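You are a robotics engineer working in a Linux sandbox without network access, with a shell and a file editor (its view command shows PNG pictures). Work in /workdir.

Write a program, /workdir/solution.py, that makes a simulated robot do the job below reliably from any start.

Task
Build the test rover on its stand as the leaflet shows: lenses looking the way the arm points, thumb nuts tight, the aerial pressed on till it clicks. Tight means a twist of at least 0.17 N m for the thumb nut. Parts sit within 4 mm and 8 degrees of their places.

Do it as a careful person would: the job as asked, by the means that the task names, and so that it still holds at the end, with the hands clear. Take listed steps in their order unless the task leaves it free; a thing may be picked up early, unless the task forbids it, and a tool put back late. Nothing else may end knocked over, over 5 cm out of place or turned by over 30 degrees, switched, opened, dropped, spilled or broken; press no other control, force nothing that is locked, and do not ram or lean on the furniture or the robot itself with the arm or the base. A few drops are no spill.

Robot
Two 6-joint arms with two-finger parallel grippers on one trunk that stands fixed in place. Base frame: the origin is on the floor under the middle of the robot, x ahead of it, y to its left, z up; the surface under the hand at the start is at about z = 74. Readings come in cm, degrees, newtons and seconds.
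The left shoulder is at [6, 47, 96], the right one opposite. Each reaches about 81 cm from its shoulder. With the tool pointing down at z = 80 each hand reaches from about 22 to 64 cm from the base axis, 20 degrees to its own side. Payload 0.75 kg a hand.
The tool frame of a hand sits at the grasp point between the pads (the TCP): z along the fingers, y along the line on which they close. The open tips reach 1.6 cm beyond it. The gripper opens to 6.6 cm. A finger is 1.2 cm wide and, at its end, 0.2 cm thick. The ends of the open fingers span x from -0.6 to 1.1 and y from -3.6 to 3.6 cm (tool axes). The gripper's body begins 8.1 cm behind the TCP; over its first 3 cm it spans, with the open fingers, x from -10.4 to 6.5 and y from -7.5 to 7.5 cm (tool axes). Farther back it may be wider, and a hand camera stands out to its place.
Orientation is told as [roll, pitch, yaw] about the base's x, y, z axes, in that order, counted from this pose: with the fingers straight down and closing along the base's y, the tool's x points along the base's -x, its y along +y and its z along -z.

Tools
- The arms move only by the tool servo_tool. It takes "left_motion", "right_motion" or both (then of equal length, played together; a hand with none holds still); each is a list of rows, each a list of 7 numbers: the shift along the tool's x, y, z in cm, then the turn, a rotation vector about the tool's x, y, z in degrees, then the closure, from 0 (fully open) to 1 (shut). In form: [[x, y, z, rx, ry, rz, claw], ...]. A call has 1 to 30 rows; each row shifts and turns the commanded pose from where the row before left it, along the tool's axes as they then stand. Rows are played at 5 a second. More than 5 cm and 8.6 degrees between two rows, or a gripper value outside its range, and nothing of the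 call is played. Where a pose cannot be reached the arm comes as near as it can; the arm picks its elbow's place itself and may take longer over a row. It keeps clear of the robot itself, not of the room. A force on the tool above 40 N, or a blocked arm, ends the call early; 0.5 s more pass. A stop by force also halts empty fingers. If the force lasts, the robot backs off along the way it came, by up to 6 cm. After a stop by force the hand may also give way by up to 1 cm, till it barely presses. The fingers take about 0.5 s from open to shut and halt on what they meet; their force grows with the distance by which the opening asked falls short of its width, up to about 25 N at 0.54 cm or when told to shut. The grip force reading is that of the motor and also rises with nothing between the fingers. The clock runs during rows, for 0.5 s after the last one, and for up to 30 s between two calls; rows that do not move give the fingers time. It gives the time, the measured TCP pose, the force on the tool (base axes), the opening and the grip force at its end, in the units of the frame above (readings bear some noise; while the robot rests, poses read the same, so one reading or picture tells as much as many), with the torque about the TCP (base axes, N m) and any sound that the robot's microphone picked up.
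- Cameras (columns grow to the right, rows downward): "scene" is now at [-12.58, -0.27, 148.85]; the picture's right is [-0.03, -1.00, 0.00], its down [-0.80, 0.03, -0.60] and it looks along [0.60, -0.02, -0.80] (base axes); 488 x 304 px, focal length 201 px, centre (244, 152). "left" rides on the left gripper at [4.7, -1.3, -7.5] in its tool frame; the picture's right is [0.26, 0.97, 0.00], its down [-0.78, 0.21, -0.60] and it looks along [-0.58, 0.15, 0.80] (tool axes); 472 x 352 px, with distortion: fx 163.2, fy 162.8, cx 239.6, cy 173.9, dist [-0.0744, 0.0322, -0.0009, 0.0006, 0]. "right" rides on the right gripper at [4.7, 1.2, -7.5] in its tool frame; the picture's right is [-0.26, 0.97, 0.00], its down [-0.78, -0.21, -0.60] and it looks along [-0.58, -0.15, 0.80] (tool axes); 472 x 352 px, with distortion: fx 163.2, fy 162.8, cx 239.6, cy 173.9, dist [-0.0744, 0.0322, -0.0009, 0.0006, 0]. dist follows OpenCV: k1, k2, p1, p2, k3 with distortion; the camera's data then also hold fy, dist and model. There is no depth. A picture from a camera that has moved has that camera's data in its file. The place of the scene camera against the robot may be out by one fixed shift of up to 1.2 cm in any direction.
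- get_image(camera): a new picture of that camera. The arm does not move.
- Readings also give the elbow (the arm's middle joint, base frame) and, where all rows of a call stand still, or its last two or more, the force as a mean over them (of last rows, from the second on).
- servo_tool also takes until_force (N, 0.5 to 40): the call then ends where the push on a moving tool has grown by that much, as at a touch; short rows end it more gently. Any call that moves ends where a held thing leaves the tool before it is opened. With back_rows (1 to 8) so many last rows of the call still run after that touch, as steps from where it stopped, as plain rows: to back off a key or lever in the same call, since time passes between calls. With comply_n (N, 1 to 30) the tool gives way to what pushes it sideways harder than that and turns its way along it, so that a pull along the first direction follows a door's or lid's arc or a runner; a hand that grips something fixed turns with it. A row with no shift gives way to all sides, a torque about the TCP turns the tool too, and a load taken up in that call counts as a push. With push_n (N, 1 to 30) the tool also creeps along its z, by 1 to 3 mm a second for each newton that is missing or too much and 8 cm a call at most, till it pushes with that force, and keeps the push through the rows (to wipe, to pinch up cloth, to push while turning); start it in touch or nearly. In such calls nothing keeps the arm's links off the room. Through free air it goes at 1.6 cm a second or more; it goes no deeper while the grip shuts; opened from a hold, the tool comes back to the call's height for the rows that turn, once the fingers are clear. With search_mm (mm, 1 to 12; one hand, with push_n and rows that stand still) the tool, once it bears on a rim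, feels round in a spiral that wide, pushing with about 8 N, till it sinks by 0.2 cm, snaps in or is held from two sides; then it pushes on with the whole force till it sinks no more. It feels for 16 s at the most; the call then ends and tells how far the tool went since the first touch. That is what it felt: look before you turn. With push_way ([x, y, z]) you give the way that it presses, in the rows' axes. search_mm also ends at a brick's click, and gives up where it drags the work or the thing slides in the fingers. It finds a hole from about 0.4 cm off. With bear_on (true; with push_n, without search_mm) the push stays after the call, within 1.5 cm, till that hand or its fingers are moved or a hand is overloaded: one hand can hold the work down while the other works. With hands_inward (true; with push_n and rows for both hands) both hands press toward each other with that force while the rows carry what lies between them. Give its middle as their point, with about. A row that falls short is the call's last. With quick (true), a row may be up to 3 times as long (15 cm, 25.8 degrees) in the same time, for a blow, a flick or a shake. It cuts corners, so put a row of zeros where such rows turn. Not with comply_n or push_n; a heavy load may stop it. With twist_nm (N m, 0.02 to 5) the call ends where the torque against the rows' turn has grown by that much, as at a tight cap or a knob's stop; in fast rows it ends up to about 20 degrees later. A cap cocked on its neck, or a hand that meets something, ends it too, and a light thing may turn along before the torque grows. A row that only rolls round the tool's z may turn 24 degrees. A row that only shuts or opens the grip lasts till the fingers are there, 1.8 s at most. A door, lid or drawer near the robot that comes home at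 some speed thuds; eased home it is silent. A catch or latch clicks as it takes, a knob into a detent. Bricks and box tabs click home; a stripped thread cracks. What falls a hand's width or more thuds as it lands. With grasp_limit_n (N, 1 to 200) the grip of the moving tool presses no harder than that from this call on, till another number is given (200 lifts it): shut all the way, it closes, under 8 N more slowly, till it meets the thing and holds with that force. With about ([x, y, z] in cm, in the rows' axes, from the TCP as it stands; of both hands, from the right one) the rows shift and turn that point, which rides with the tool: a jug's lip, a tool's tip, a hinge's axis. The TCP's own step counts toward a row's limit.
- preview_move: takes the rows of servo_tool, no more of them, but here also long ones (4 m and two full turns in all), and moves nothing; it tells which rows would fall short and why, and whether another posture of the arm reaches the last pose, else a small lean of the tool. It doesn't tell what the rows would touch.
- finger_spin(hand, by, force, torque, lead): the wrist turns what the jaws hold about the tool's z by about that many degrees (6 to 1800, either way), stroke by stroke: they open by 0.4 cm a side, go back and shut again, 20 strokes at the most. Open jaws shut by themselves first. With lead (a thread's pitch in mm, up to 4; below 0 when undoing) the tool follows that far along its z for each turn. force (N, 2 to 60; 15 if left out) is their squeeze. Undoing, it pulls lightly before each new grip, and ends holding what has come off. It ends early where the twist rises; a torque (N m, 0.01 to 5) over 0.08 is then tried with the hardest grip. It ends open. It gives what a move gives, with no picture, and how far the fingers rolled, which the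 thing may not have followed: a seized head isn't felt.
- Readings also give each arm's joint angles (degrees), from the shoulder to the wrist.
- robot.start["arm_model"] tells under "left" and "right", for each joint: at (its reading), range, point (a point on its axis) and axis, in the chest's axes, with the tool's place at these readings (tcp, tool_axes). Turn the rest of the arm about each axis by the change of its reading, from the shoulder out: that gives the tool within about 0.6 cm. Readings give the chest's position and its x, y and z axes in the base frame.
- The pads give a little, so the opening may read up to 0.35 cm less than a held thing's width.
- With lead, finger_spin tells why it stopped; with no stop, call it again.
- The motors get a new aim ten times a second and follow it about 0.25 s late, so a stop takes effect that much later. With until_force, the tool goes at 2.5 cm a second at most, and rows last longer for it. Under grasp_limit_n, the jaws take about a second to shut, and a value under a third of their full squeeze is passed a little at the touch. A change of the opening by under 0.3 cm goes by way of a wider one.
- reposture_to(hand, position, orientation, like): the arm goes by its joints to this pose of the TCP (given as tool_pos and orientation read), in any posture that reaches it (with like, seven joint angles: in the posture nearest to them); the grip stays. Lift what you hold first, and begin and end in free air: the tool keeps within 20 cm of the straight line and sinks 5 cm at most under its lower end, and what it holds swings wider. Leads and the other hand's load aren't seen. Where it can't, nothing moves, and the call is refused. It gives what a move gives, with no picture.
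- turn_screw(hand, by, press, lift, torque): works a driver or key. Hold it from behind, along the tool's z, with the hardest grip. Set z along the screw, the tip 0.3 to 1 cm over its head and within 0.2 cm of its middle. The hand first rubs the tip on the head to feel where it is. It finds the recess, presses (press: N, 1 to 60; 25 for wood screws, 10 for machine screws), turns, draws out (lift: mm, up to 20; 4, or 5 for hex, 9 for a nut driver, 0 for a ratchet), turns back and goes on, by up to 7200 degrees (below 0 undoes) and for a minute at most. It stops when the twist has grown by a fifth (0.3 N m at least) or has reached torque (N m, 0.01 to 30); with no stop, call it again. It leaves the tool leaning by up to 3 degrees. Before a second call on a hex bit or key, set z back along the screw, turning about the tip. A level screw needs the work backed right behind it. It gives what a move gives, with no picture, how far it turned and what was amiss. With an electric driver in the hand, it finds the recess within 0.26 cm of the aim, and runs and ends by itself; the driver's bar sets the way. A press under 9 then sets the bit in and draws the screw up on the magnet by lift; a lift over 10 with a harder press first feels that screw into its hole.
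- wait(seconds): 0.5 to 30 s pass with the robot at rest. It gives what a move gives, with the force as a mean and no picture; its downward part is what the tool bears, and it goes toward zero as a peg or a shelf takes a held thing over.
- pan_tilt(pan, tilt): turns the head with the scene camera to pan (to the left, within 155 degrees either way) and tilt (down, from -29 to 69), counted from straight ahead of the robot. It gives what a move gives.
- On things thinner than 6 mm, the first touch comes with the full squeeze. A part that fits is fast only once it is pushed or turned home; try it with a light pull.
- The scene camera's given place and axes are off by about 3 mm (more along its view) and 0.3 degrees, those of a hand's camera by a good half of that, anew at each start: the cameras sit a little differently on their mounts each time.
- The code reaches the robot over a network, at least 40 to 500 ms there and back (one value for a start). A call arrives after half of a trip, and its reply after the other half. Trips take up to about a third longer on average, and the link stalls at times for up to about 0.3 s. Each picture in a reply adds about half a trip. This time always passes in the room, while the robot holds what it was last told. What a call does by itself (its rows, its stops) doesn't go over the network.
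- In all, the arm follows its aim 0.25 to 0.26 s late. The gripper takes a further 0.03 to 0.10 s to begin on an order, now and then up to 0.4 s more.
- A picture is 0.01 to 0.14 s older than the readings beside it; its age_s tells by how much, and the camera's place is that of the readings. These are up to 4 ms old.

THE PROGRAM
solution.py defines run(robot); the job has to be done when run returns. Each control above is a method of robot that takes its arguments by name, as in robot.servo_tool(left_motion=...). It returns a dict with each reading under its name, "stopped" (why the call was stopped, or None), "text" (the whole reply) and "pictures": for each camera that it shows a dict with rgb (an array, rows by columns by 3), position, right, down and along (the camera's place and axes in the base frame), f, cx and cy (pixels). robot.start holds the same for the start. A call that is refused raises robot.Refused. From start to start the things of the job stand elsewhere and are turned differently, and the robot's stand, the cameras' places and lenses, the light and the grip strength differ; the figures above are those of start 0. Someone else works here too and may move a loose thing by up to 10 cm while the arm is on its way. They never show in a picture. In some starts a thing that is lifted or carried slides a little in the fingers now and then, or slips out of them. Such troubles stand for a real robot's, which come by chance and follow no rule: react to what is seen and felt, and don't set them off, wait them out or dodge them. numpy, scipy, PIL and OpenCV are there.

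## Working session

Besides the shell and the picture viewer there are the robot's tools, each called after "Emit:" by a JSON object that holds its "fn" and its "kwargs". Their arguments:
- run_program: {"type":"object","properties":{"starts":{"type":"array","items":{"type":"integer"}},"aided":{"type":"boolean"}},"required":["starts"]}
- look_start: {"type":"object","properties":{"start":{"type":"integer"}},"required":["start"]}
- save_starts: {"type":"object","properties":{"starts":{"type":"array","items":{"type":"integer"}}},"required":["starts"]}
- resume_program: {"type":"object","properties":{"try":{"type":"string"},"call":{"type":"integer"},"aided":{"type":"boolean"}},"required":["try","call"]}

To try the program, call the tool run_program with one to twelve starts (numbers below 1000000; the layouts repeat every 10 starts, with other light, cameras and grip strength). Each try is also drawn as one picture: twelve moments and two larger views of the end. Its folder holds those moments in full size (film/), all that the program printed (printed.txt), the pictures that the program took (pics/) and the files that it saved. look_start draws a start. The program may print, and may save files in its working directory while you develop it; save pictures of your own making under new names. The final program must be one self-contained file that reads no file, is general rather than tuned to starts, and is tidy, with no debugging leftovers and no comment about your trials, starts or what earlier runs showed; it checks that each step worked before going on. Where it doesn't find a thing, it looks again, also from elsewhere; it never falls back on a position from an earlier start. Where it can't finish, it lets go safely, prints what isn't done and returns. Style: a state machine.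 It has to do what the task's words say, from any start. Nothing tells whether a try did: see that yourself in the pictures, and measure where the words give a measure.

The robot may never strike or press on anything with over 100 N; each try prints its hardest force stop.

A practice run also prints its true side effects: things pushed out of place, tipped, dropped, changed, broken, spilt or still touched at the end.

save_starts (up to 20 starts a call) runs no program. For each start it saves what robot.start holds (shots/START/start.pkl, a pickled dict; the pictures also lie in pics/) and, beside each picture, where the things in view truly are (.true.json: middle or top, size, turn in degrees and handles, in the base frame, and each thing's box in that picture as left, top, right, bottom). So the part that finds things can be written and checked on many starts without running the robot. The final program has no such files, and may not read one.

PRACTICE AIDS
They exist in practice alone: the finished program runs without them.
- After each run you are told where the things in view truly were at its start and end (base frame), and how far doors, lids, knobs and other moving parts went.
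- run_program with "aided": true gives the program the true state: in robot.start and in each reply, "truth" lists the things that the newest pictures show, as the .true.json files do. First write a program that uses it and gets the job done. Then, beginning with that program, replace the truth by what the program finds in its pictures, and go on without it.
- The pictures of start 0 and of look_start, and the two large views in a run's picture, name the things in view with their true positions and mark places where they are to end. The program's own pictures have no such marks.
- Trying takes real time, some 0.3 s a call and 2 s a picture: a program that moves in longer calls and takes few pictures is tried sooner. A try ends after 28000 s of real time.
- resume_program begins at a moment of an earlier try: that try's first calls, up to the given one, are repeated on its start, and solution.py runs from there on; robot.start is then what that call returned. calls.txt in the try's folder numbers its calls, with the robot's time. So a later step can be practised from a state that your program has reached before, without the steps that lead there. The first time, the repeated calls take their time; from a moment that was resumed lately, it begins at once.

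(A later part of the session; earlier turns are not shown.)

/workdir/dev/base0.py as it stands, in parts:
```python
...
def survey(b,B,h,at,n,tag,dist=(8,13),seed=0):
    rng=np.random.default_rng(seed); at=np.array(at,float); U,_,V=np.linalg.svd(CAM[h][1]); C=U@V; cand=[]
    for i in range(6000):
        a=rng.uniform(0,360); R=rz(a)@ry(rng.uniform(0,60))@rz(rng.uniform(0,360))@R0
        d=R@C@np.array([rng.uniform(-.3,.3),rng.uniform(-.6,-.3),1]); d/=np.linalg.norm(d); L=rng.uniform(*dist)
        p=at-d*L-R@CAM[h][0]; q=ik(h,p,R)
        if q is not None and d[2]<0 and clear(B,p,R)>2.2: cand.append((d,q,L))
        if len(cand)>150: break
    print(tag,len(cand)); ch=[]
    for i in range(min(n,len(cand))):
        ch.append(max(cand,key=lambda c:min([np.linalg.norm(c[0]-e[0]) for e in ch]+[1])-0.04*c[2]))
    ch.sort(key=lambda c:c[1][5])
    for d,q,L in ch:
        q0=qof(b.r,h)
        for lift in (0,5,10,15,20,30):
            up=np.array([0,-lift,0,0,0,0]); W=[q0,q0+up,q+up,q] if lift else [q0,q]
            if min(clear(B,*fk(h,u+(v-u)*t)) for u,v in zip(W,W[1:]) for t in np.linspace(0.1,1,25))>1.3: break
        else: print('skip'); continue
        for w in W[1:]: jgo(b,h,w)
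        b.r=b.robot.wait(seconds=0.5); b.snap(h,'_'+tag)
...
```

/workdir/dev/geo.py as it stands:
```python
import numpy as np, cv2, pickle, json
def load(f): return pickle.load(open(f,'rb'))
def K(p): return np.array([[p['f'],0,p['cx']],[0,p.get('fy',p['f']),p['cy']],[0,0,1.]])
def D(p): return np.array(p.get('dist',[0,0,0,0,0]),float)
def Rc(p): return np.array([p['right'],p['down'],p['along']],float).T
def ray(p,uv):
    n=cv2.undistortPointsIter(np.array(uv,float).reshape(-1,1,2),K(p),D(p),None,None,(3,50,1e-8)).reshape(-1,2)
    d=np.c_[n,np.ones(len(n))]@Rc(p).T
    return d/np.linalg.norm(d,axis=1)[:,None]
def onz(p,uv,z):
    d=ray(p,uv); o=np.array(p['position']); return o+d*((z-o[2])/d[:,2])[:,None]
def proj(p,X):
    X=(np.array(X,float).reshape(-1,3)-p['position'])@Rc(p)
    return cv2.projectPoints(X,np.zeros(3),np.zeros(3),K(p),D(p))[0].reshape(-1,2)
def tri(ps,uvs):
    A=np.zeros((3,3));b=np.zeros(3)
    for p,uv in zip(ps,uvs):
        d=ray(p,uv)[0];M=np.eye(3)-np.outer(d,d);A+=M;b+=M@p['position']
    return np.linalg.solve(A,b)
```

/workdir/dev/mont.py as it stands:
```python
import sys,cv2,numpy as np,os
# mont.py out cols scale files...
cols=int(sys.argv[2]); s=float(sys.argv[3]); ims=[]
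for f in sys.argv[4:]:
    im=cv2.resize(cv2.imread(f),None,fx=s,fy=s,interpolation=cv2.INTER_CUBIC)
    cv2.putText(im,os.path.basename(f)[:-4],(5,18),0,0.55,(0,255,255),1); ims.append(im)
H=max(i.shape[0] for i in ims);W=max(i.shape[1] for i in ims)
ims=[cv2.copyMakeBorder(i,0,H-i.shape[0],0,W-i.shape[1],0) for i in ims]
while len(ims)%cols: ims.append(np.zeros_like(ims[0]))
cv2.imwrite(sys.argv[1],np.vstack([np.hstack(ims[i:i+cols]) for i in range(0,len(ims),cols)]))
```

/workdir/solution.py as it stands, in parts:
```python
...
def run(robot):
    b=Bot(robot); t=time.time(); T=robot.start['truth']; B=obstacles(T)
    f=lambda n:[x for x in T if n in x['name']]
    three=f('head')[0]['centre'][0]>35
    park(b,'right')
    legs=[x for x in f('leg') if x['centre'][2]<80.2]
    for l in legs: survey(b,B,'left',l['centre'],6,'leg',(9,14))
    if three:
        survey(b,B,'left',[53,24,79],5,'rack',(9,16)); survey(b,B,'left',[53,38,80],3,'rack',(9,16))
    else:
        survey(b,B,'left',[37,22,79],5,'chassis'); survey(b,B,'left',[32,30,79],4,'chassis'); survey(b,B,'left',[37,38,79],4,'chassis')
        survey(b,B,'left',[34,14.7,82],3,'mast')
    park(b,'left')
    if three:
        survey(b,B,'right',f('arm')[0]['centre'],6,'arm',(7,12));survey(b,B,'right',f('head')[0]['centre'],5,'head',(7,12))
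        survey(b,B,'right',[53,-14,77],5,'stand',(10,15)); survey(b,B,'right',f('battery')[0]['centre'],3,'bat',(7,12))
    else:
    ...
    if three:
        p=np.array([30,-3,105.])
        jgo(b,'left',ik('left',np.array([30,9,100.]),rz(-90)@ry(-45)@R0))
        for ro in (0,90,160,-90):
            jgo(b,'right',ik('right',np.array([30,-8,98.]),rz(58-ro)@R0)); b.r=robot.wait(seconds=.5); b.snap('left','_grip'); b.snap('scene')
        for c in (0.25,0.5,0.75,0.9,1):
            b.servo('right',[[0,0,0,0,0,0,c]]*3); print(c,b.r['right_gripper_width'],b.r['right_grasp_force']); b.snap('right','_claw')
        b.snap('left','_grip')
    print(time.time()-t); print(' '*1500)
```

Emit:
{"fn": "run_program", "kwargs": {"starts": [58,43], "aided": true}}

```text
start 58: the program ran to its end; ended at 164 s after 74 calls; force stops 0; side effects: none; picture: runs/009_start58/film.png
truly, at the start (base frame, cm): rover chassis middle [37.0, 30.0, 78.1], turned -90.0 degrees; wheel leg middle [40.5, 9.3, 79.8], turned 2.0 degrees; wheel leg middle [51.8, 30.7, 80.4], turned -90.0 degrees; wheel leg middle [51.8, 22.7, 80.4], turned -90.0 degrees; wheel leg middle [47.5, 45.4, 79.8], turned 8.0 degrees; wheel leg middle [58.2, 30.7, 80.4], turned 90.0 degrees; wheel leg middle [58.2, 22.7, 80.4], turned 90.0 degrees; rover battery middle [39.5, -9.2, 76.5], turned -80.0 degrees; rover computer middle [29.6, -21.3, 76.5], turned 17.0 degrees; rover deck middle [55.5, -35.3, 76.3], turned -90.0 degrees; solar wing middle [42.3, -25.8, 76.7], turned -90.0 degrees; solar wing middle [42.3, -40.3, 76.7], turned -90.0 degrees; camera mast middle [34.0, 14.7, 80.8], turned -90.0 degrees; camera head middle [31.5, 4.0, 76.7], turned 54.0 degrees; dish aerial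 middle [40.5, 0.5, 77.3], turned 89.0 degrees; coring arm middle [26.1, -30.1, 74.9], turned -55.0 degrees
truly, at the end (base frame, cm): rover chassis middle [37.0, 30.0, 78.1], turned -90.0 degrees; wheel leg middle [40.5, 9.3, 79.8], turned 2.0 degrees; wheel leg middle [51.8, 30.7, 80.4], turned -90.0 degrees; wheel leg middle [51.8, 22.7, 80.4], turned -90.0 degrees; wheel leg middle [47.5, 45.4, 79.8], turned 8.0 degrees; wheel leg middle [58.2, 30.7, 80.4], turned 90.0 degrees; wheel leg middle [58.2, 22.7, 80.4], turned 90.0 degrees; rover battery middle [39.5, -9.2, 76.5], turned -80.0 degrees; rover computer middle [29.6, -21.3, 76.5], turned 17.0 degrees; rover deck middle [55.5, -35.3, 76.3], turned -90.0 degrees; solar wing middle [42.3, -25.8, 76.7], turned -90.0 degrees; solar wing middle [42.3, -40.3, 76.7], turned -90.0 degrees; camera mast middle [34.0, 14.7, 80.8], turned -90.0 degrees; camera head middle [31.5, 4.0, 76.7], turned 54.0 degrees; dish aerial middle [40.5, 0.5, 77.3], turned 89.0 degrees; coring arm middle [26.1, -30.1, 74.9], turned -55.0 degrees
leg 0
leg 0
chassis 0
chassis 14
chassis 0
mast 68
dish 0
comp 2
wing 2
deck 5
175.84827423095703

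start 43: the program ran to its end; ended at 121 s after 58 calls; force stops 0; side effects: none; picture: runs/009_start43/film.png
truly, at the start (base frame, cm): rover chassis middle [37.0, 30.0, 78.1], turned -90.0 degrees; wheel leg middle [49.7, 41.4, 79.8], turned 169.0 degrees; wheel leg middle [51.8, 30.7, 80.4], turned -90.0 degrees; wheel leg middle [48.0, 14.5, 77.4], turned -100.0 degrees; wheel leg middle [58.2, 38.7, 80.4], turned 90.0 degrees; wheel leg middle [58.2, 30.7, 80.4], turned 90.0 degrees; wheel leg middle [58.2, 22.7, 80.4], turned 90.0 degrees; rover battery middle [31.3, -43.4, 76.5], turned 147.0 degrees; rover computer middle [39.8, -12.0, 76.5], turned -129.0 degrees; rover deck middle [55.5, -35.3, 76.3], turned -90.0 degrees; solar wing middle [42.3, -25.8, 76.7], turned -90.0 degrees; solar wing middle [42.3, -40.3, 76.7], turned -90.0 degrees; camera mast middle [34.0, 14.7, 80.8], turned -90.0 degrees; camera head middle [38.5, 1.8, 76.7], turned 54.0 degrees; dish aerial middle [39.3, 14.6, 77.3], turned -13.0 degrees; coring arm middle [30.1, -13.3, 75.9], turned -46.0 degrees
truly, at the end (base frame, cm): rover chassis middle [37.0, 30.0, 78.1], turned -90.0 degrees; wheel leg middle [49.7, 41.4, 79.8], turned 169.0 degrees; wheel leg middle [51.8, 30.7, 80.4], turned -90.0 degrees; wheel leg middle [48.0, 14.5, 77.4], turned -100.0 degrees; wheel leg middle [58.2, 38.7, 80.4], turned 90.0 degrees; wheel leg middle [58.2, 30.7, 80.4], turned 90.0 degrees; wheel leg middle [58.2, 22.7, 80.4], turned 90.0 degrees; rover battery middle [31.3, -43.4, 76.5], turned 147.0 degrees; rover computer middle [39.8, -12.0, 76.5], turned -129.0 degrees; rover deck middle [55.5, -35.3, 76.3], turned -90.0 degrees; solar wing middle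 [42.3, -25.8, 76.7], turned -90.0 degrees; solar wing middle [42.3, -40.3, 76.7], turned -90.0 degrees; camera mast middle [34.0, 14.7, 80.8], turned -90.0 degrees; camera head middle [38.5, 1.8, 76.7], turned 54.0 degrees; dish aerial middle [39.3, 14.6, 77.3], turned -13.0 degrees; coring arm middle [30.1, -13.3, 75.9], turned -46.0 degrees
leg 0
leg 0
rack 0
rack 0
arm 0
head 2
stand 0
bat 2
0.25 4.99 0.1
0.5 3.3 0.0
0.75 1.6 0.0
0.9 0.61 0.0
1 0.0 26.2
127.98705077171326
```

```bash
cd /workdir; ls -l --time-style=full-iso runs/009*/solution.py runs/009*/printed.txt; sed -i 's/L=rng.uniform(\*dist)/L=rng.uniform(*dist)+4/; s/rng.uniform(-.6,-.3)/rng.uniform(-.75,-.3)/; s/for i in range(6000)/for i in range(2500)/; s/len(cand)>150/len(cand)>60/; s/clear(B,p,R)>2.2/clear(B,p,R)>1.8/' dev/base0.py; sed -i '1i import os; os.environ["OPENBLAS_NUM_THREADS"]="1"' dev/base0.py; ls runs/009_start43/*.png | xargs -n1 basename | tr '\n' ' '; python3 dev/mont.py tmp/a.png 3 1.3 runs/009_start43/*grip*.png runs/009_start43/v016*.png; python3 - <<'E'
s=open('/workdir/solution.py').read()
s=s[:s.index("    if three:\n        p=np.array([30,-3")]+"    print(time.time()-t); print(' '*1500)\n"
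open('/workdir/solution.py','w').write(s)
E
```

```text
-rw-r--r-- 1 agent agent 1636 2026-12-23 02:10:16.978116795 +0000 runs/009_start43/printed.txt
-rw-r--r-- 1 agent agent 1801 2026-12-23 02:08:08.240749795 +0000 runs/009_start43/solution.py
-rw-r--r-- 1 agent agent 1599 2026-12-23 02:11:06.446114573 +0000 runs/009_start58/printed.txt
-rw-r--r-- 1 agent agent 1801 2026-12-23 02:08:09.968485023 +0000 runs/009_start58/solution.py
film.png v001_right_head.png v002_right_head.png v003_right_bat.png v004_right_bat.png v005_scene.png v006_left_grip.png v007_scene.png v008_left_grip.png v009_scene.png v010_left_grip.png v011_scene.png v012_left_grip.png v013_scene.png v014_right_claw.png v015_right_claw.png v016_right_claw.png v017_right_claw.png v018_right_claw.png v019_left_grip.png 
```

View /workdir/tmp/a.png

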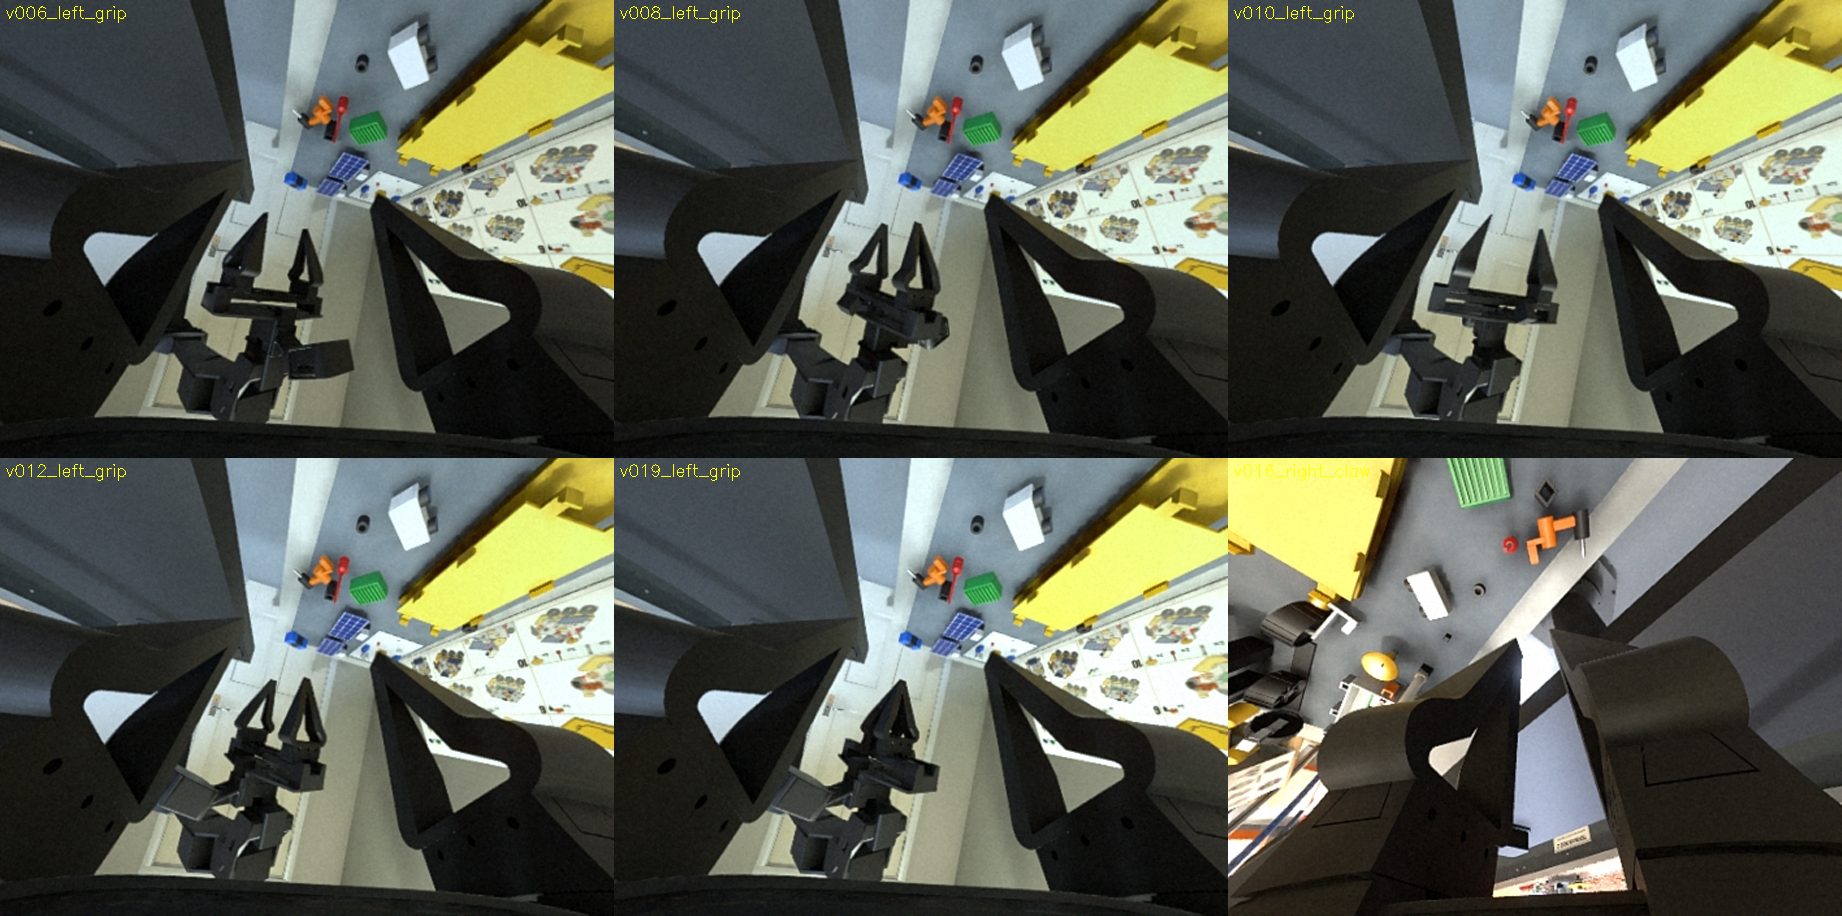

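Emit:
{"fn": "run_program", "kwargs": {"starts": [58,43], "aided": true}}

```text
start 58: the program ran to its end; ended at 356 s after 219 calls; force stops 0; side effects: none; picture: runs/010_start58/film.png
truly, at the start (base frame, cm): rover chassis middle [37.0, 30.0, 78.1], turned -90.0 degrees; wheel leg middle [40.5, 9.3, 79.8], turned 2.0 degrees; wheel leg middle [51.8, 30.7, 80.4], turned -90.0 degrees; wheel leg middle [51.8, 22.7, 80.4], turned -90.0 degrees; wheel leg middle [47.5, 45.4, 79.8], turned 8.0 degrees; wheel leg middle [58.2, 30.7, 80.4], turned 90.0 degrees; wheel leg middle [58.2, 22.7, 80.4], turned 90.0 degrees; rover battery middle [39.5, -9.2, 76.5], turned -80.0 degrees; rover computer middle [29.6, -21.3, 76.5], turned 17.0 degrees; rover deck middle [55.5, -35.3, 76.3], turned -90.0 degrees; solar wing middle [42.3, -25.8, 76.7], turned -90.0 degrees; solar wing middle [42.3, -40.3, 76.7], turned -90.0 degrees; camera mast middle [34.0, 14.7, 80.8], turned -90.0 degrees; camera head middle [31.5, 4.0, 76.7], turned 54.0 degrees; dish aerial middle [40.5, 0.5, 77.3], turned 89.0 degrees; coring arm middle [26.1, -30.1, 74.9], turned -55.0 degrees
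truly, at the end (base frame, cm): rover chassis middle [37.0, 30.0, 78.1], turned -90.0 degrees; wheel leg middle [40.5, 9.3, 79.8], turned 2.0 degrees; wheel leg middle [51.8, 30.7, 80.4], turned -90.0 degrees; wheel leg middle [51.8, 22.7, 80.4], turned -90.0 degrees; wheel leg middle [47.5, 45.4, 79.8], turned 8.0 degrees; wheel leg middle [58.2, 30.7, 80.4], turned 90.0 degrees; wheel leg middle [58.2, 22.7, 80.4], turned 90.0 degrees; rover battery middle [39.5, -9.2, 76.5], turned -80.0 degrees; rover computer middle [29.6, -21.3, 76.5], turned 17.0 degrees; rover deck middle [55.5, -35.3, 76.3], turned -90.0 degrees; solar wing middle [42.3, -25.8, 76.7], turned -90.0 degrees; solar wing middle [42.3, -40.3, 76.7], turned -90.0 degrees; camera mast middle [34.0, 14.7, 80.8], turned -90.0 degrees; camera head middle [31.5, 4.0, 76.7], turned 54.0 degrees; dish aerial middle [40.5, 0.5, 77.3], turned 89.0 degrees; coring arm middle [26.1, -30.1, 74.9], turned -55.0 degrees
leg 61
leg 61
chassis 61
chassis 61
chassis 61
mast 61
dish 61
comp 61
wing 61
deck 61
337.59268164634705

start 43: the program ran to its end; ended at 300 s after 185 calls; force stops 0; side effects: none; picture: runs/010_start43/film.png
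truly, at the start (base frame, cm): rover chassis middle [37.0, 30.0, 78.1], turned -90.0 degrees; wheel leg middle [49.7, 41.4, 79.8], turned 169.0 degrees; wheel leg middle [51.8, 30.7, 80.4], turned -90.0 degrees; wheel leg middle [48.0, 14.5, 77.4], turned -100.0 degrees; wheel leg middle [58.2, 38.7, 80.4], turned 90.0 degrees; wheel leg middle [58.2, 30.7, 80.4], turned 90.0 degrees; wheel leg middle [58.2, 22.7, 80.4], turned 90.0 degrees; rover battery middle [31.3, -43.4, 76.5], turned 147.0 degrees; rover computer middle [39.8, -12.0, 76.5], turned -129.0 degrees; rover deck middle [55.5, -35.3, 76.3], turned -90.0 degrees; solar wing middle [42.3, -25.8, 76.7], turned -90.0 degrees; solar wing middle [42.3, -40.3, 76.7], turned -90.0 degrees; camera mast middle [34.0, 14.7, 80.8], turned -90.0 degrees; camera head middle [38.5, 1.8, 76.7], turned 54.0 degrees; dish aerial middle [39.3, 14.6, 77.3], turned -13.0 degrees; coring arm middle [30.1, -13.3, 75.9], turned -46.0 degrees
truly, at the end (base frame, cm): rover chassis middle [37.0, 30.0, 78.1], turned -90.0 degrees; wheel leg middle [49.7, 41.4, 79.8], turned 169.0 degrees; wheel leg middle [51.8, 30.7, 80.4], turned -90.0 degrees; wheel leg middle [48.0, 14.5, 77.4], turned -100.0 degrees; wheel leg middle [58.2, 38.7, 80.4], turned 90.0 degrees; wheel leg middle [58.2, 30.7, 80.4], turned 90.0 degrees; wheel leg middle [58.2, 22.7, 80.4], turned 90.0 degrees; rover battery middle [31.3, -43.4, 76.5], turned 147.0 degrees; rover computer middle [39.8, -12.0, 76.5], turned -129.0 degrees; rover deck middle [55.5, -35.3, 76.3], turned -90.0 degrees; solar wing middle [42.3, -25.8, 76.7], turned -90.0 degrees; solar wing middle [42.3, -40.3, 76.7], turned -90.0 degrees; camera mast middle [34.0, 14.7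, 80.8], turned -90.0 degrees; camera head middle [38.5, 1.8, 76.7], turned 54.0 degrees; dish aerial middle [39.3, 14.6, 77.3], turned -13.0 degrees; coring arm middle [30.1, -13.3, 75.9], turned -46.0 degrees
leg 61
leg 61
rack 61
rack 61
arm 61
head 61
stand 61
bat 61
288.16762351989746
```

```bash
cd /workdir; cat >> dev/geo.py <<'E'
def upright(p,at,half=6.,N=400):
    """virtual pinhole view towards a point, z up"""
    at=np.array(at,float); a=at-p['position']; L=np.linalg.norm(a); a/=L
    r=np.cross(a,[0,0,1.]); r/=np.linalg.norm(r); d=np.cross(a,r)
    u=np.linspace(-half,half,N); X=at+u[None,:,None]*r+u[:,None,None]*d
    m=proj(p,X).reshape(N,N,2).astype(np.float32)
    return cv2.remap(np.ascontiguousarray(p['rgb'][:,:,::-1]),m,None,cv2.INTER_CUBIC)
def sheet(ims,cols,out='/workdir/tmp/a.png'):
    ims=list(ims)
    while len(ims)%cols: ims.append(np.zeros_like(ims[0]))
    cv2.imwrite(out,np.vstack([np.hstack(ims[i:i+cols]) for i in range(0,len(ims),cols)]))
def lab(im,t):
    cv2.putText(im,str(t),(5,18),0,0.55,(0,255,255),1); return im
def gam(im,g=0.65): return (255*(im/255.)**g).astype(np.uint8)
E
ls runs/010_start58/*.png runs/010_start43/*.png | xargs -n1 basename | tr '\n' ' ' | sed 's/_left//g;s/_right//g;s/.png//g'
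python3 - <<'E'
import sys,glob; sys.path.insert(0,'/workdir/dev')
from geo import *
def g(s,i,at,h=6.5): return lab(gam(upright(load(glob.glob(f'/workdir/runs/010_start{s}/v{i:03d}*.pkl')[0])['pic'],at,h)),f'{s}/{i}')
sheet([g(58,i,[40.5,9.3,79.8]) for i in range(1,7)]+[g(58,i,[47.5,45.4,79.8]) for i in range(7,10)]+[g(43,i,[48,14.5,77.4]) for i in range(7,13)]+[g(43,i,[53,24,79],9) for i in range(13,18)],5)
E
```

```text
film v001_leg v002_leg v003_leg v004_leg v005_leg v006_leg v007_leg v008_leg v009_leg v010_leg v011_leg v012_leg v013_rack v014_rack v015_rack v016_rack v017_rack v018_rack v019_rack v020_rack v021_arm v022_arm v023_arm v024_arm v025_arm v026_arm v027_head v028_head v029_head v030_head v031_head v032_stand v033_stand v034_stand v035_stand v036_stand v037_bat v038_bat v039_bat v040_scene film v001_leg v002_leg v003_leg v004_leg v005_leg v006_leg v007_leg v008_leg v009_leg v010_leg v011_leg v012_leg v013_chassis v014_chassis v015_chassis v016_chassis v017_chassis v018_chassis v019_chassis v020_chassis v021_chassis v022_chassis v023_chassis v024_chassis v025_chassis v026_mast v027_mast v028_mast v029_dish v030_dish v031_dish v032_dish v033_dish v034_comp v035_comp v036_comp v037_wing v038_wing v039_wing v040_wing v041_wing v042_wing v043_deck v044_deck v045_deck v046_deck v047_scene 
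```

View /workdir/tmp/a.png

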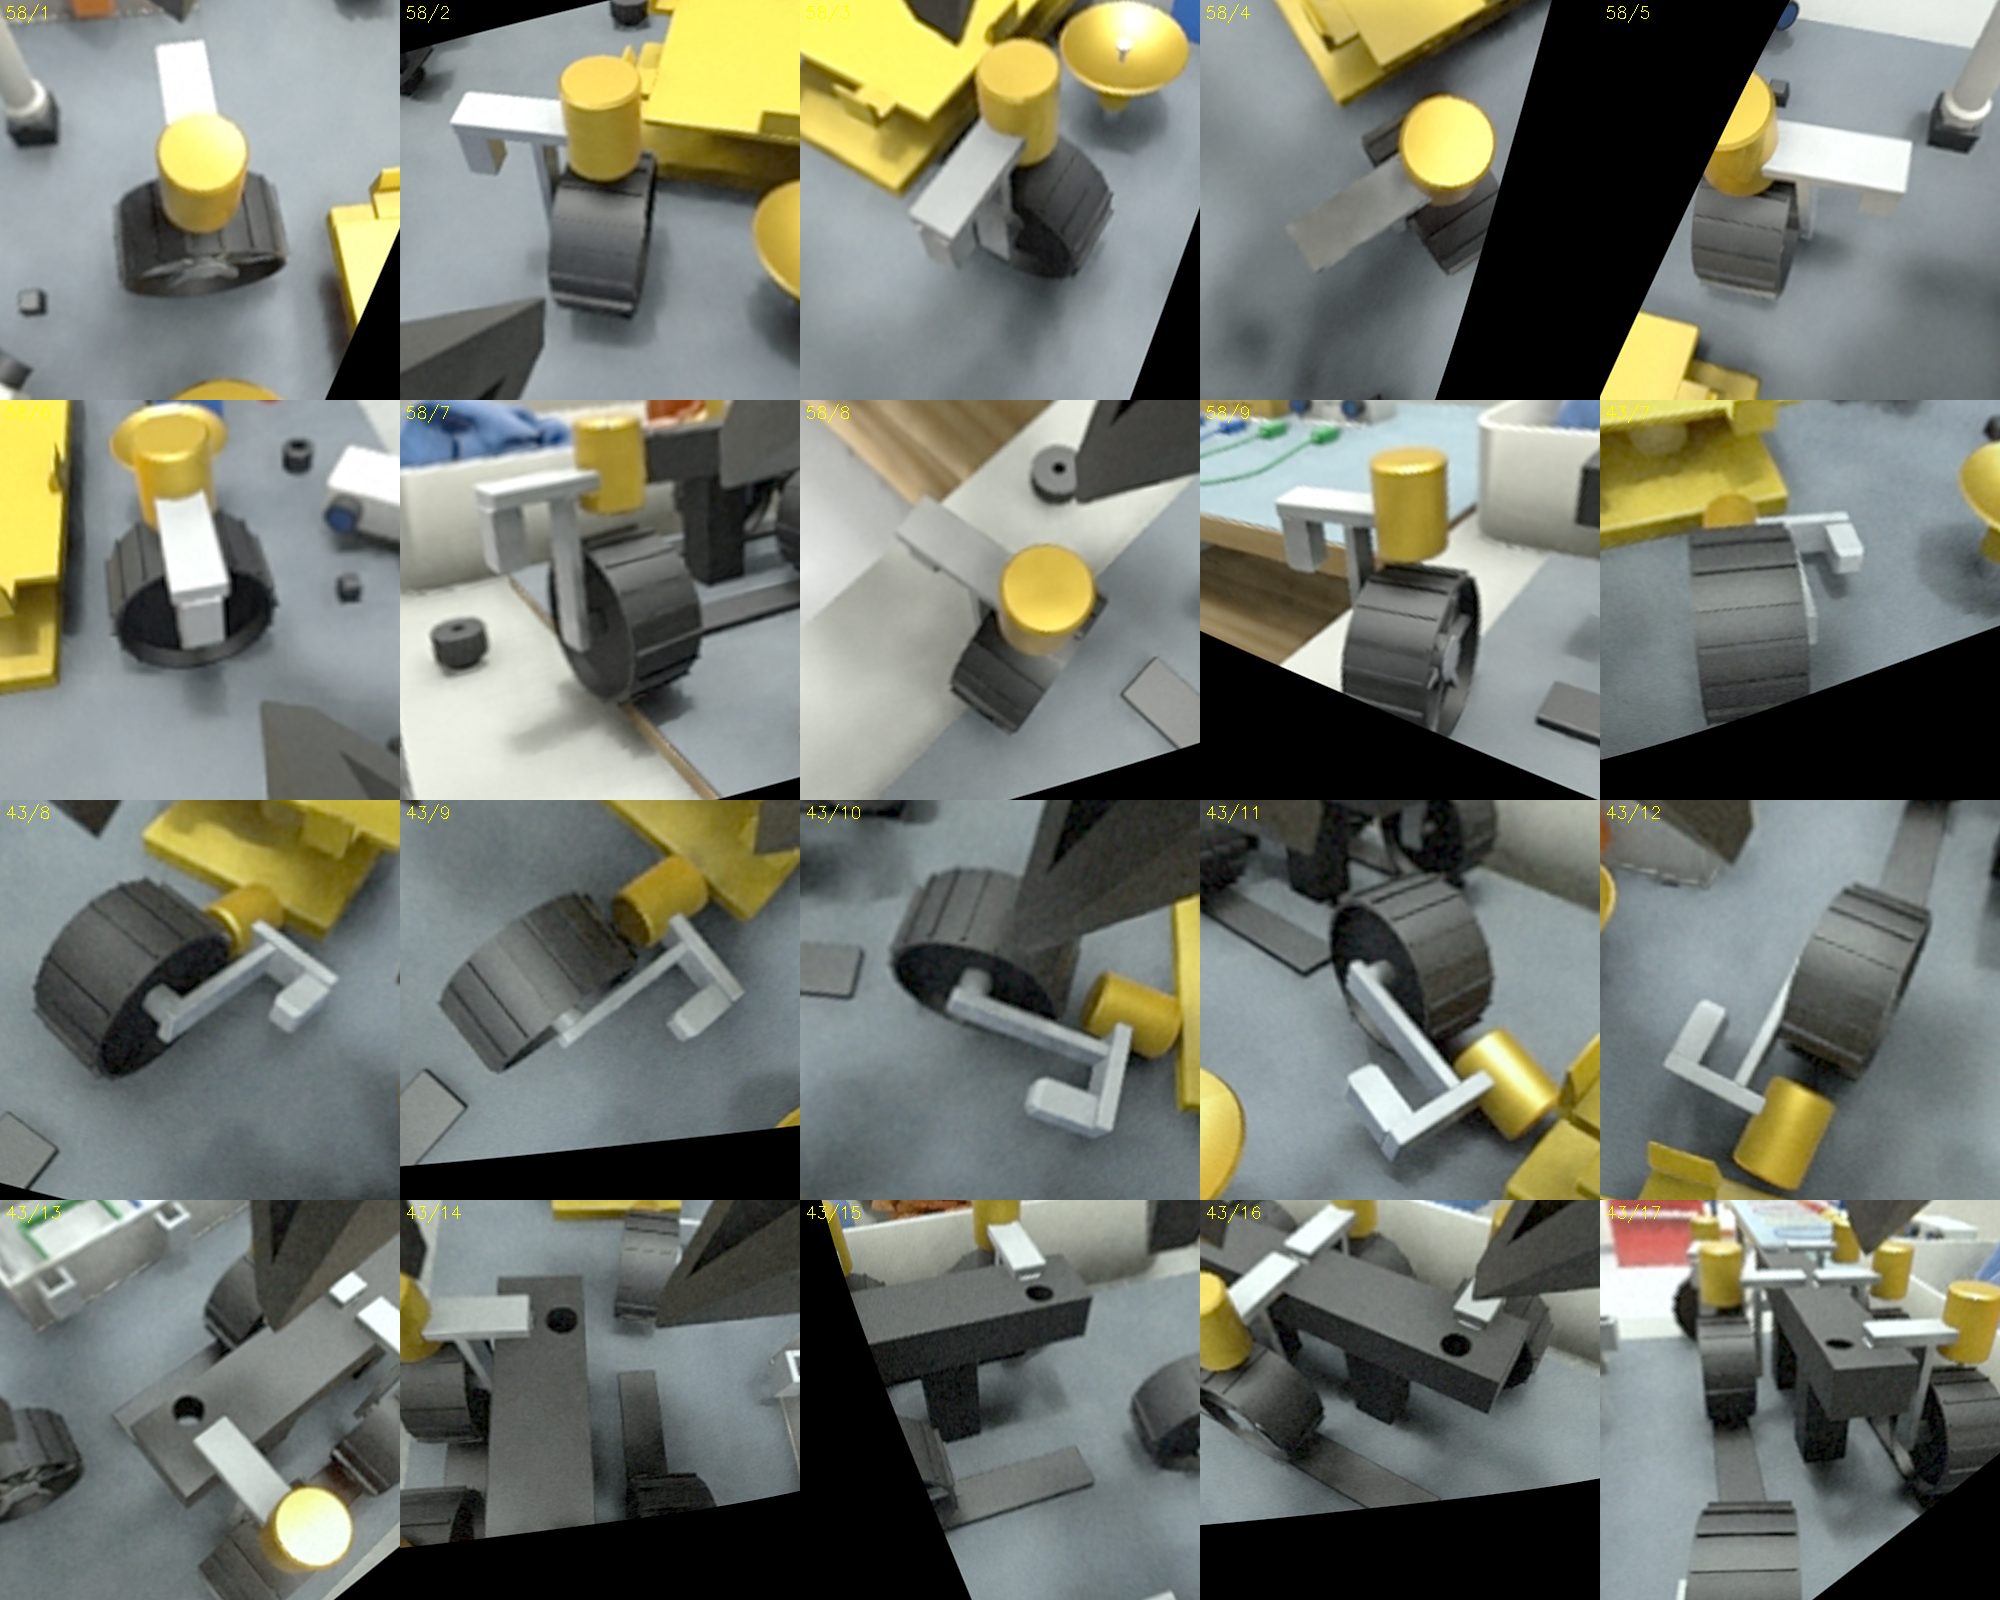

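```bash
cd /workdir; python3 - <<'E'
import sys,glob; sys.path.insert(0,'/workdir/dev')
from geo import *
def g(s,i,at,h=6.5): return lab(gam(upright(load(glob.glob(f'/workdir/runs/010_start{s}/v{i:03d}*.pkl')[0])['pic'],at,h,330),.8),f'{s}/{i}')
sheet([g(58,i,[37,22,79],8) for i in range(13,18)]+[g(58,i,[32,30,79],8) for i in (18,20)]+[g(58,i,[37,38,79],8) for i in (22,24)]+[g(58,i,[34,14.7,81]) for i in (26,28)]+[g(58,i,[40.5,.5,77.3],4.5) for i in (29,31,33)]
+[g(43,i,[30.1,-13.3,75.9],5.5) for i in (21,22,24,26)]+[g(43,i,[38.5,1.8,76.7],4.5) for i in (27,29,31)]+[g(43,i,[53,-14,77],9) for i in (32,34,36)]+[g(58,i,[45,-40,77],6) for i in range(37,43)],6)
E
```

```text
(no output)
```

View /workdir/tmp/a.png

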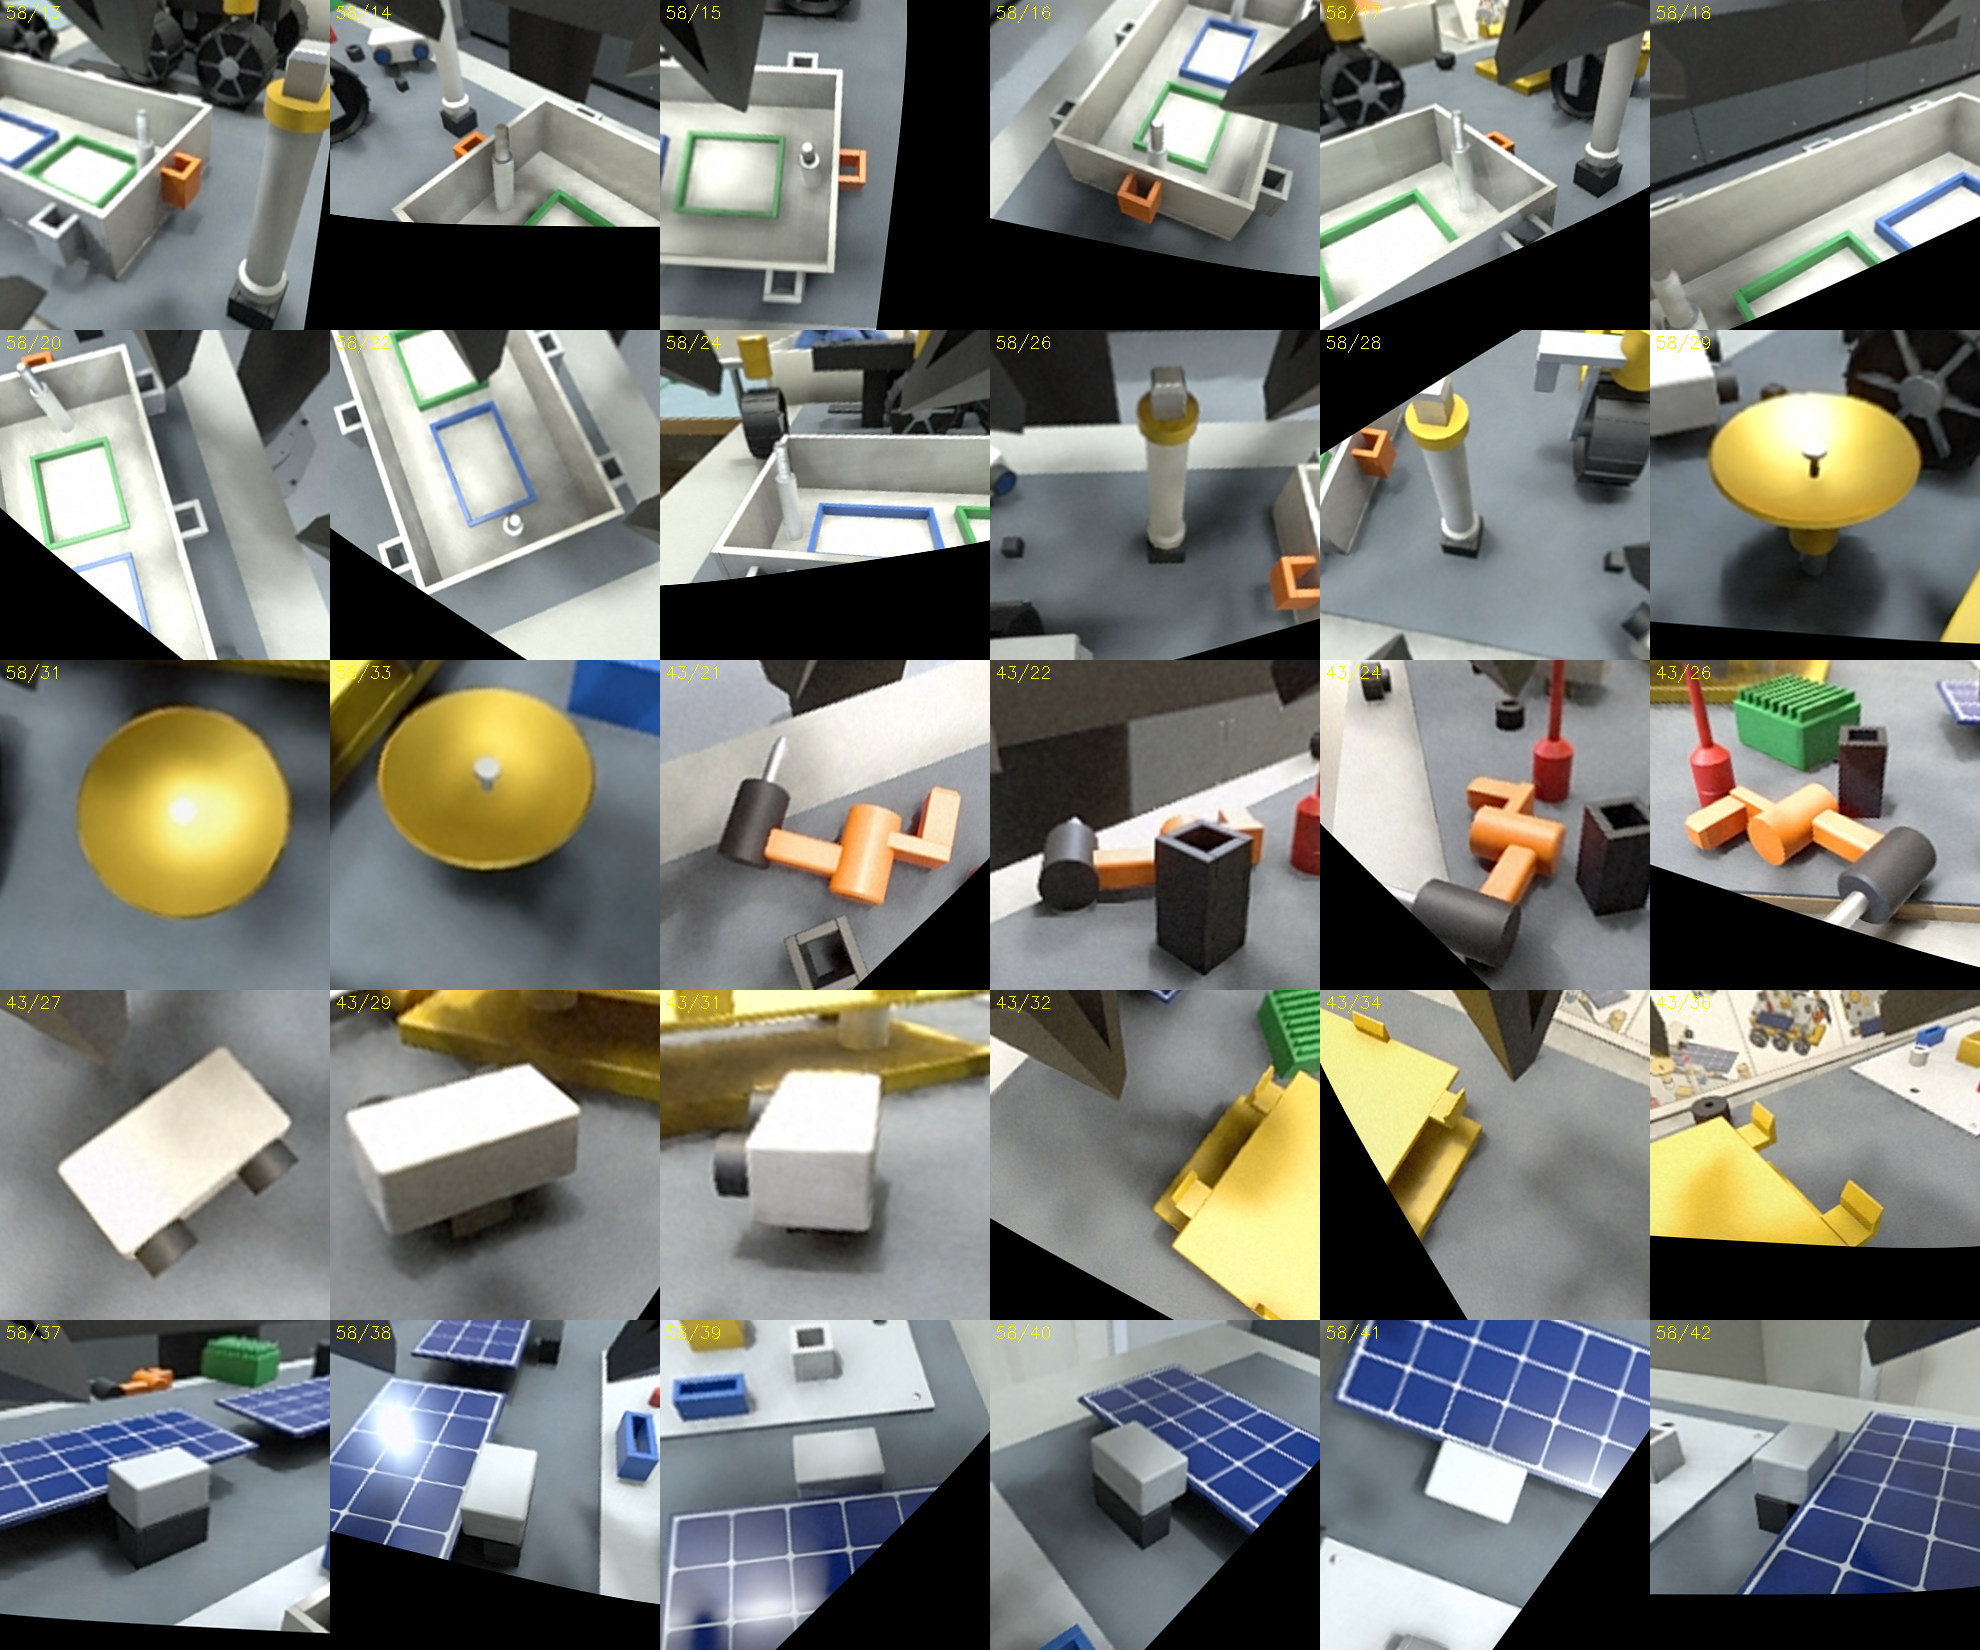

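```bash
cd /workdir
python3 - <<'E'
import sys,glob; sys.path.insert(0,'/workdir/dev')
from geo import *
np.set_printoptions(precision=1,suppress=True,linewidth=200)
a=load('/workdir/runs/004_start0/v003_scene.pkl')['pic']
f=lambda u,v:(150+(u+.5)/6-.5,35+(v+.5)/6-.5)
d=onz(a,[f(999,472),f(1222,469),f(1273,569),f(1032,576)],75.3); off=d.mean(0)-[60.5,-50.3,75.3]; print(off,d-off)
for n,z,P in [('mat',75,[(147,810),(1408,776),(1240,463)]),('standtop',79,[(637,489),(858,485),(875,585),(640,589)]),('standbase',75,[(615,614),(888,610)]),('holders',75,[(552,745),(659,738),(780,735),(877,733),(955,732)]),('table',74,[(24,880),(1490,836),(165,230),(1195,255)]),('beam',83,[(215,480),(440,483)]),('rail',75.5,[(235,585),(240,548)]),('basket',85,[(125,405),(635,395)]),('bb',74,[(150,470),(625,460)]),('nut',75.6,[(703,462)]),('deckf',76,[(1115,472),(1152,555),(1072,488),(1091,545),(1203,533)]),('holes',75.3,[(1030,520),(1230,519)])]:
    print(n,(onz(a,[f(*p) for p in P],z)-off-[58,-20,75])[:,:2].tolist().__repr__() and np.round((onz(a,[f(*p) for p in P],z)-off-[58,-20,75])[:,:2],1).tolist())
def ortho(s,i,c,z,h=12,N=640):
    p=load(glob.glob(f'/workdir/runs/{s}/v{i:03d}*.pkl')[0])['pic']; u=np.linspace(h,-h,N)
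    X=np.stack(np.broadcast_arrays(c[0]+u[:,None],c[1]+u[None,:],z),-1)
    im=cv2.remap(np.ascontiguousarray(p['rgb'][:,:,::-1]),proj(p,X).reshape(N,N,2).astype(np.float32),None,cv2.INTER_CUBIC)
    return im
sheet([ortho('007_start1',1,(42,35),79.5,12.8),ortho('007_start1',19,(60.5,-30.3),75.3,12.8),ortho('007_start1',9,(58,0),79,12.8)],3)
E
```

```text
[ 0.6 -1.   0. ] [[ 66.8 -40.4  75.3]
 [ 66.6 -60.4  75.3]
 [ 54.4 -60.3  75.3]
 [ 54.2 -40.   75.3]]
mat [[-24.2, 49.4], [-24.2, -42.5], [9.6, -42.6]]
standtop [[3.7, 12.4], [3.6, -6.1], [-7.7, -5.4], [-7.6, 13.0]]
standbase [[-6.6, 14.7], [-6.9, -7.5]]
holders [[-19.4, 20.2], [-19.0, 12.1], [-19.0, 3.0], [-19.1, -4.3], [-19.2, -10.2]]
table [[-29.0, 57.4], [-28.8, -46.9], [51.9, 61.1], [43.6, -50.7]]
beam [[1.5, 46.3], [0.6, 28.5]]
rail [[-2.9, 45.8], [1.3, 45.9]]
basket [[8.5, 54.2], [8.4, 12.6]]
bb [[13.0, 55.9], [12.9, 12.7]]
nut [[10.7, 5.9]]
deckf [[7.7, -30.3], [-2.4, -30.3], [5.8, -25.9], [-1.1, -25.5], [0.0, -35.4]]
holes [[2.7, -21.6], [2.3, -38.9]]
```

View /workdir/tmp/a.png

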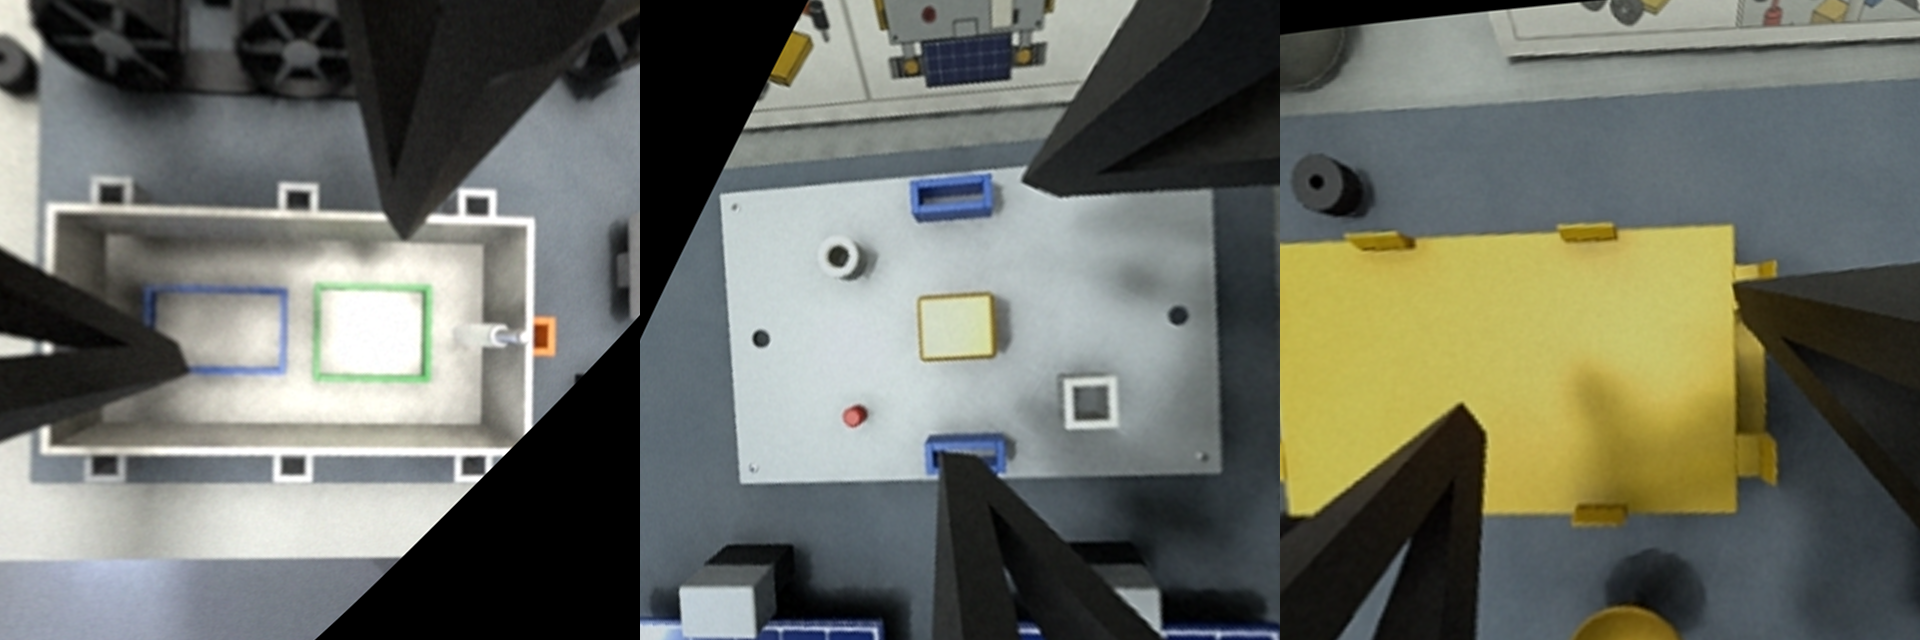

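```bash
cd /workdir; python3 - <<'E'
import sys,glob; sys.path.insert(0,'/workdir/dev')
from geo import *
ims=[]
for i in (3,15,18):
    p=load(glob.glob(f'/workdir/runs/009_start43/v{i:03d}*.pkl')[0])['pic']
    im=cv2.resize(gam(p['rgb'][100:,:,::-1],.55),None,fx=2,fy=2,interpolation=cv2.INTER_CUBIC); ims.append(im)
p=load(glob.glob(f'/workdir/runs/009_start43/v008*.pkl')[0])['pic'];q=load(glob.glob(f'/workdir/runs/009_start43/v010*.pkl')[0])['pic']
ims.append(np.hstack([cv2.resize(gam(x['rgb'][158:284,150:268,::-1],.55),None,fx=4,fy=4,interpolation=cv2.INTER_CUBIC) for x in (p,q)]))
sheet(ims,2)
E
```

```text
(no output)
```

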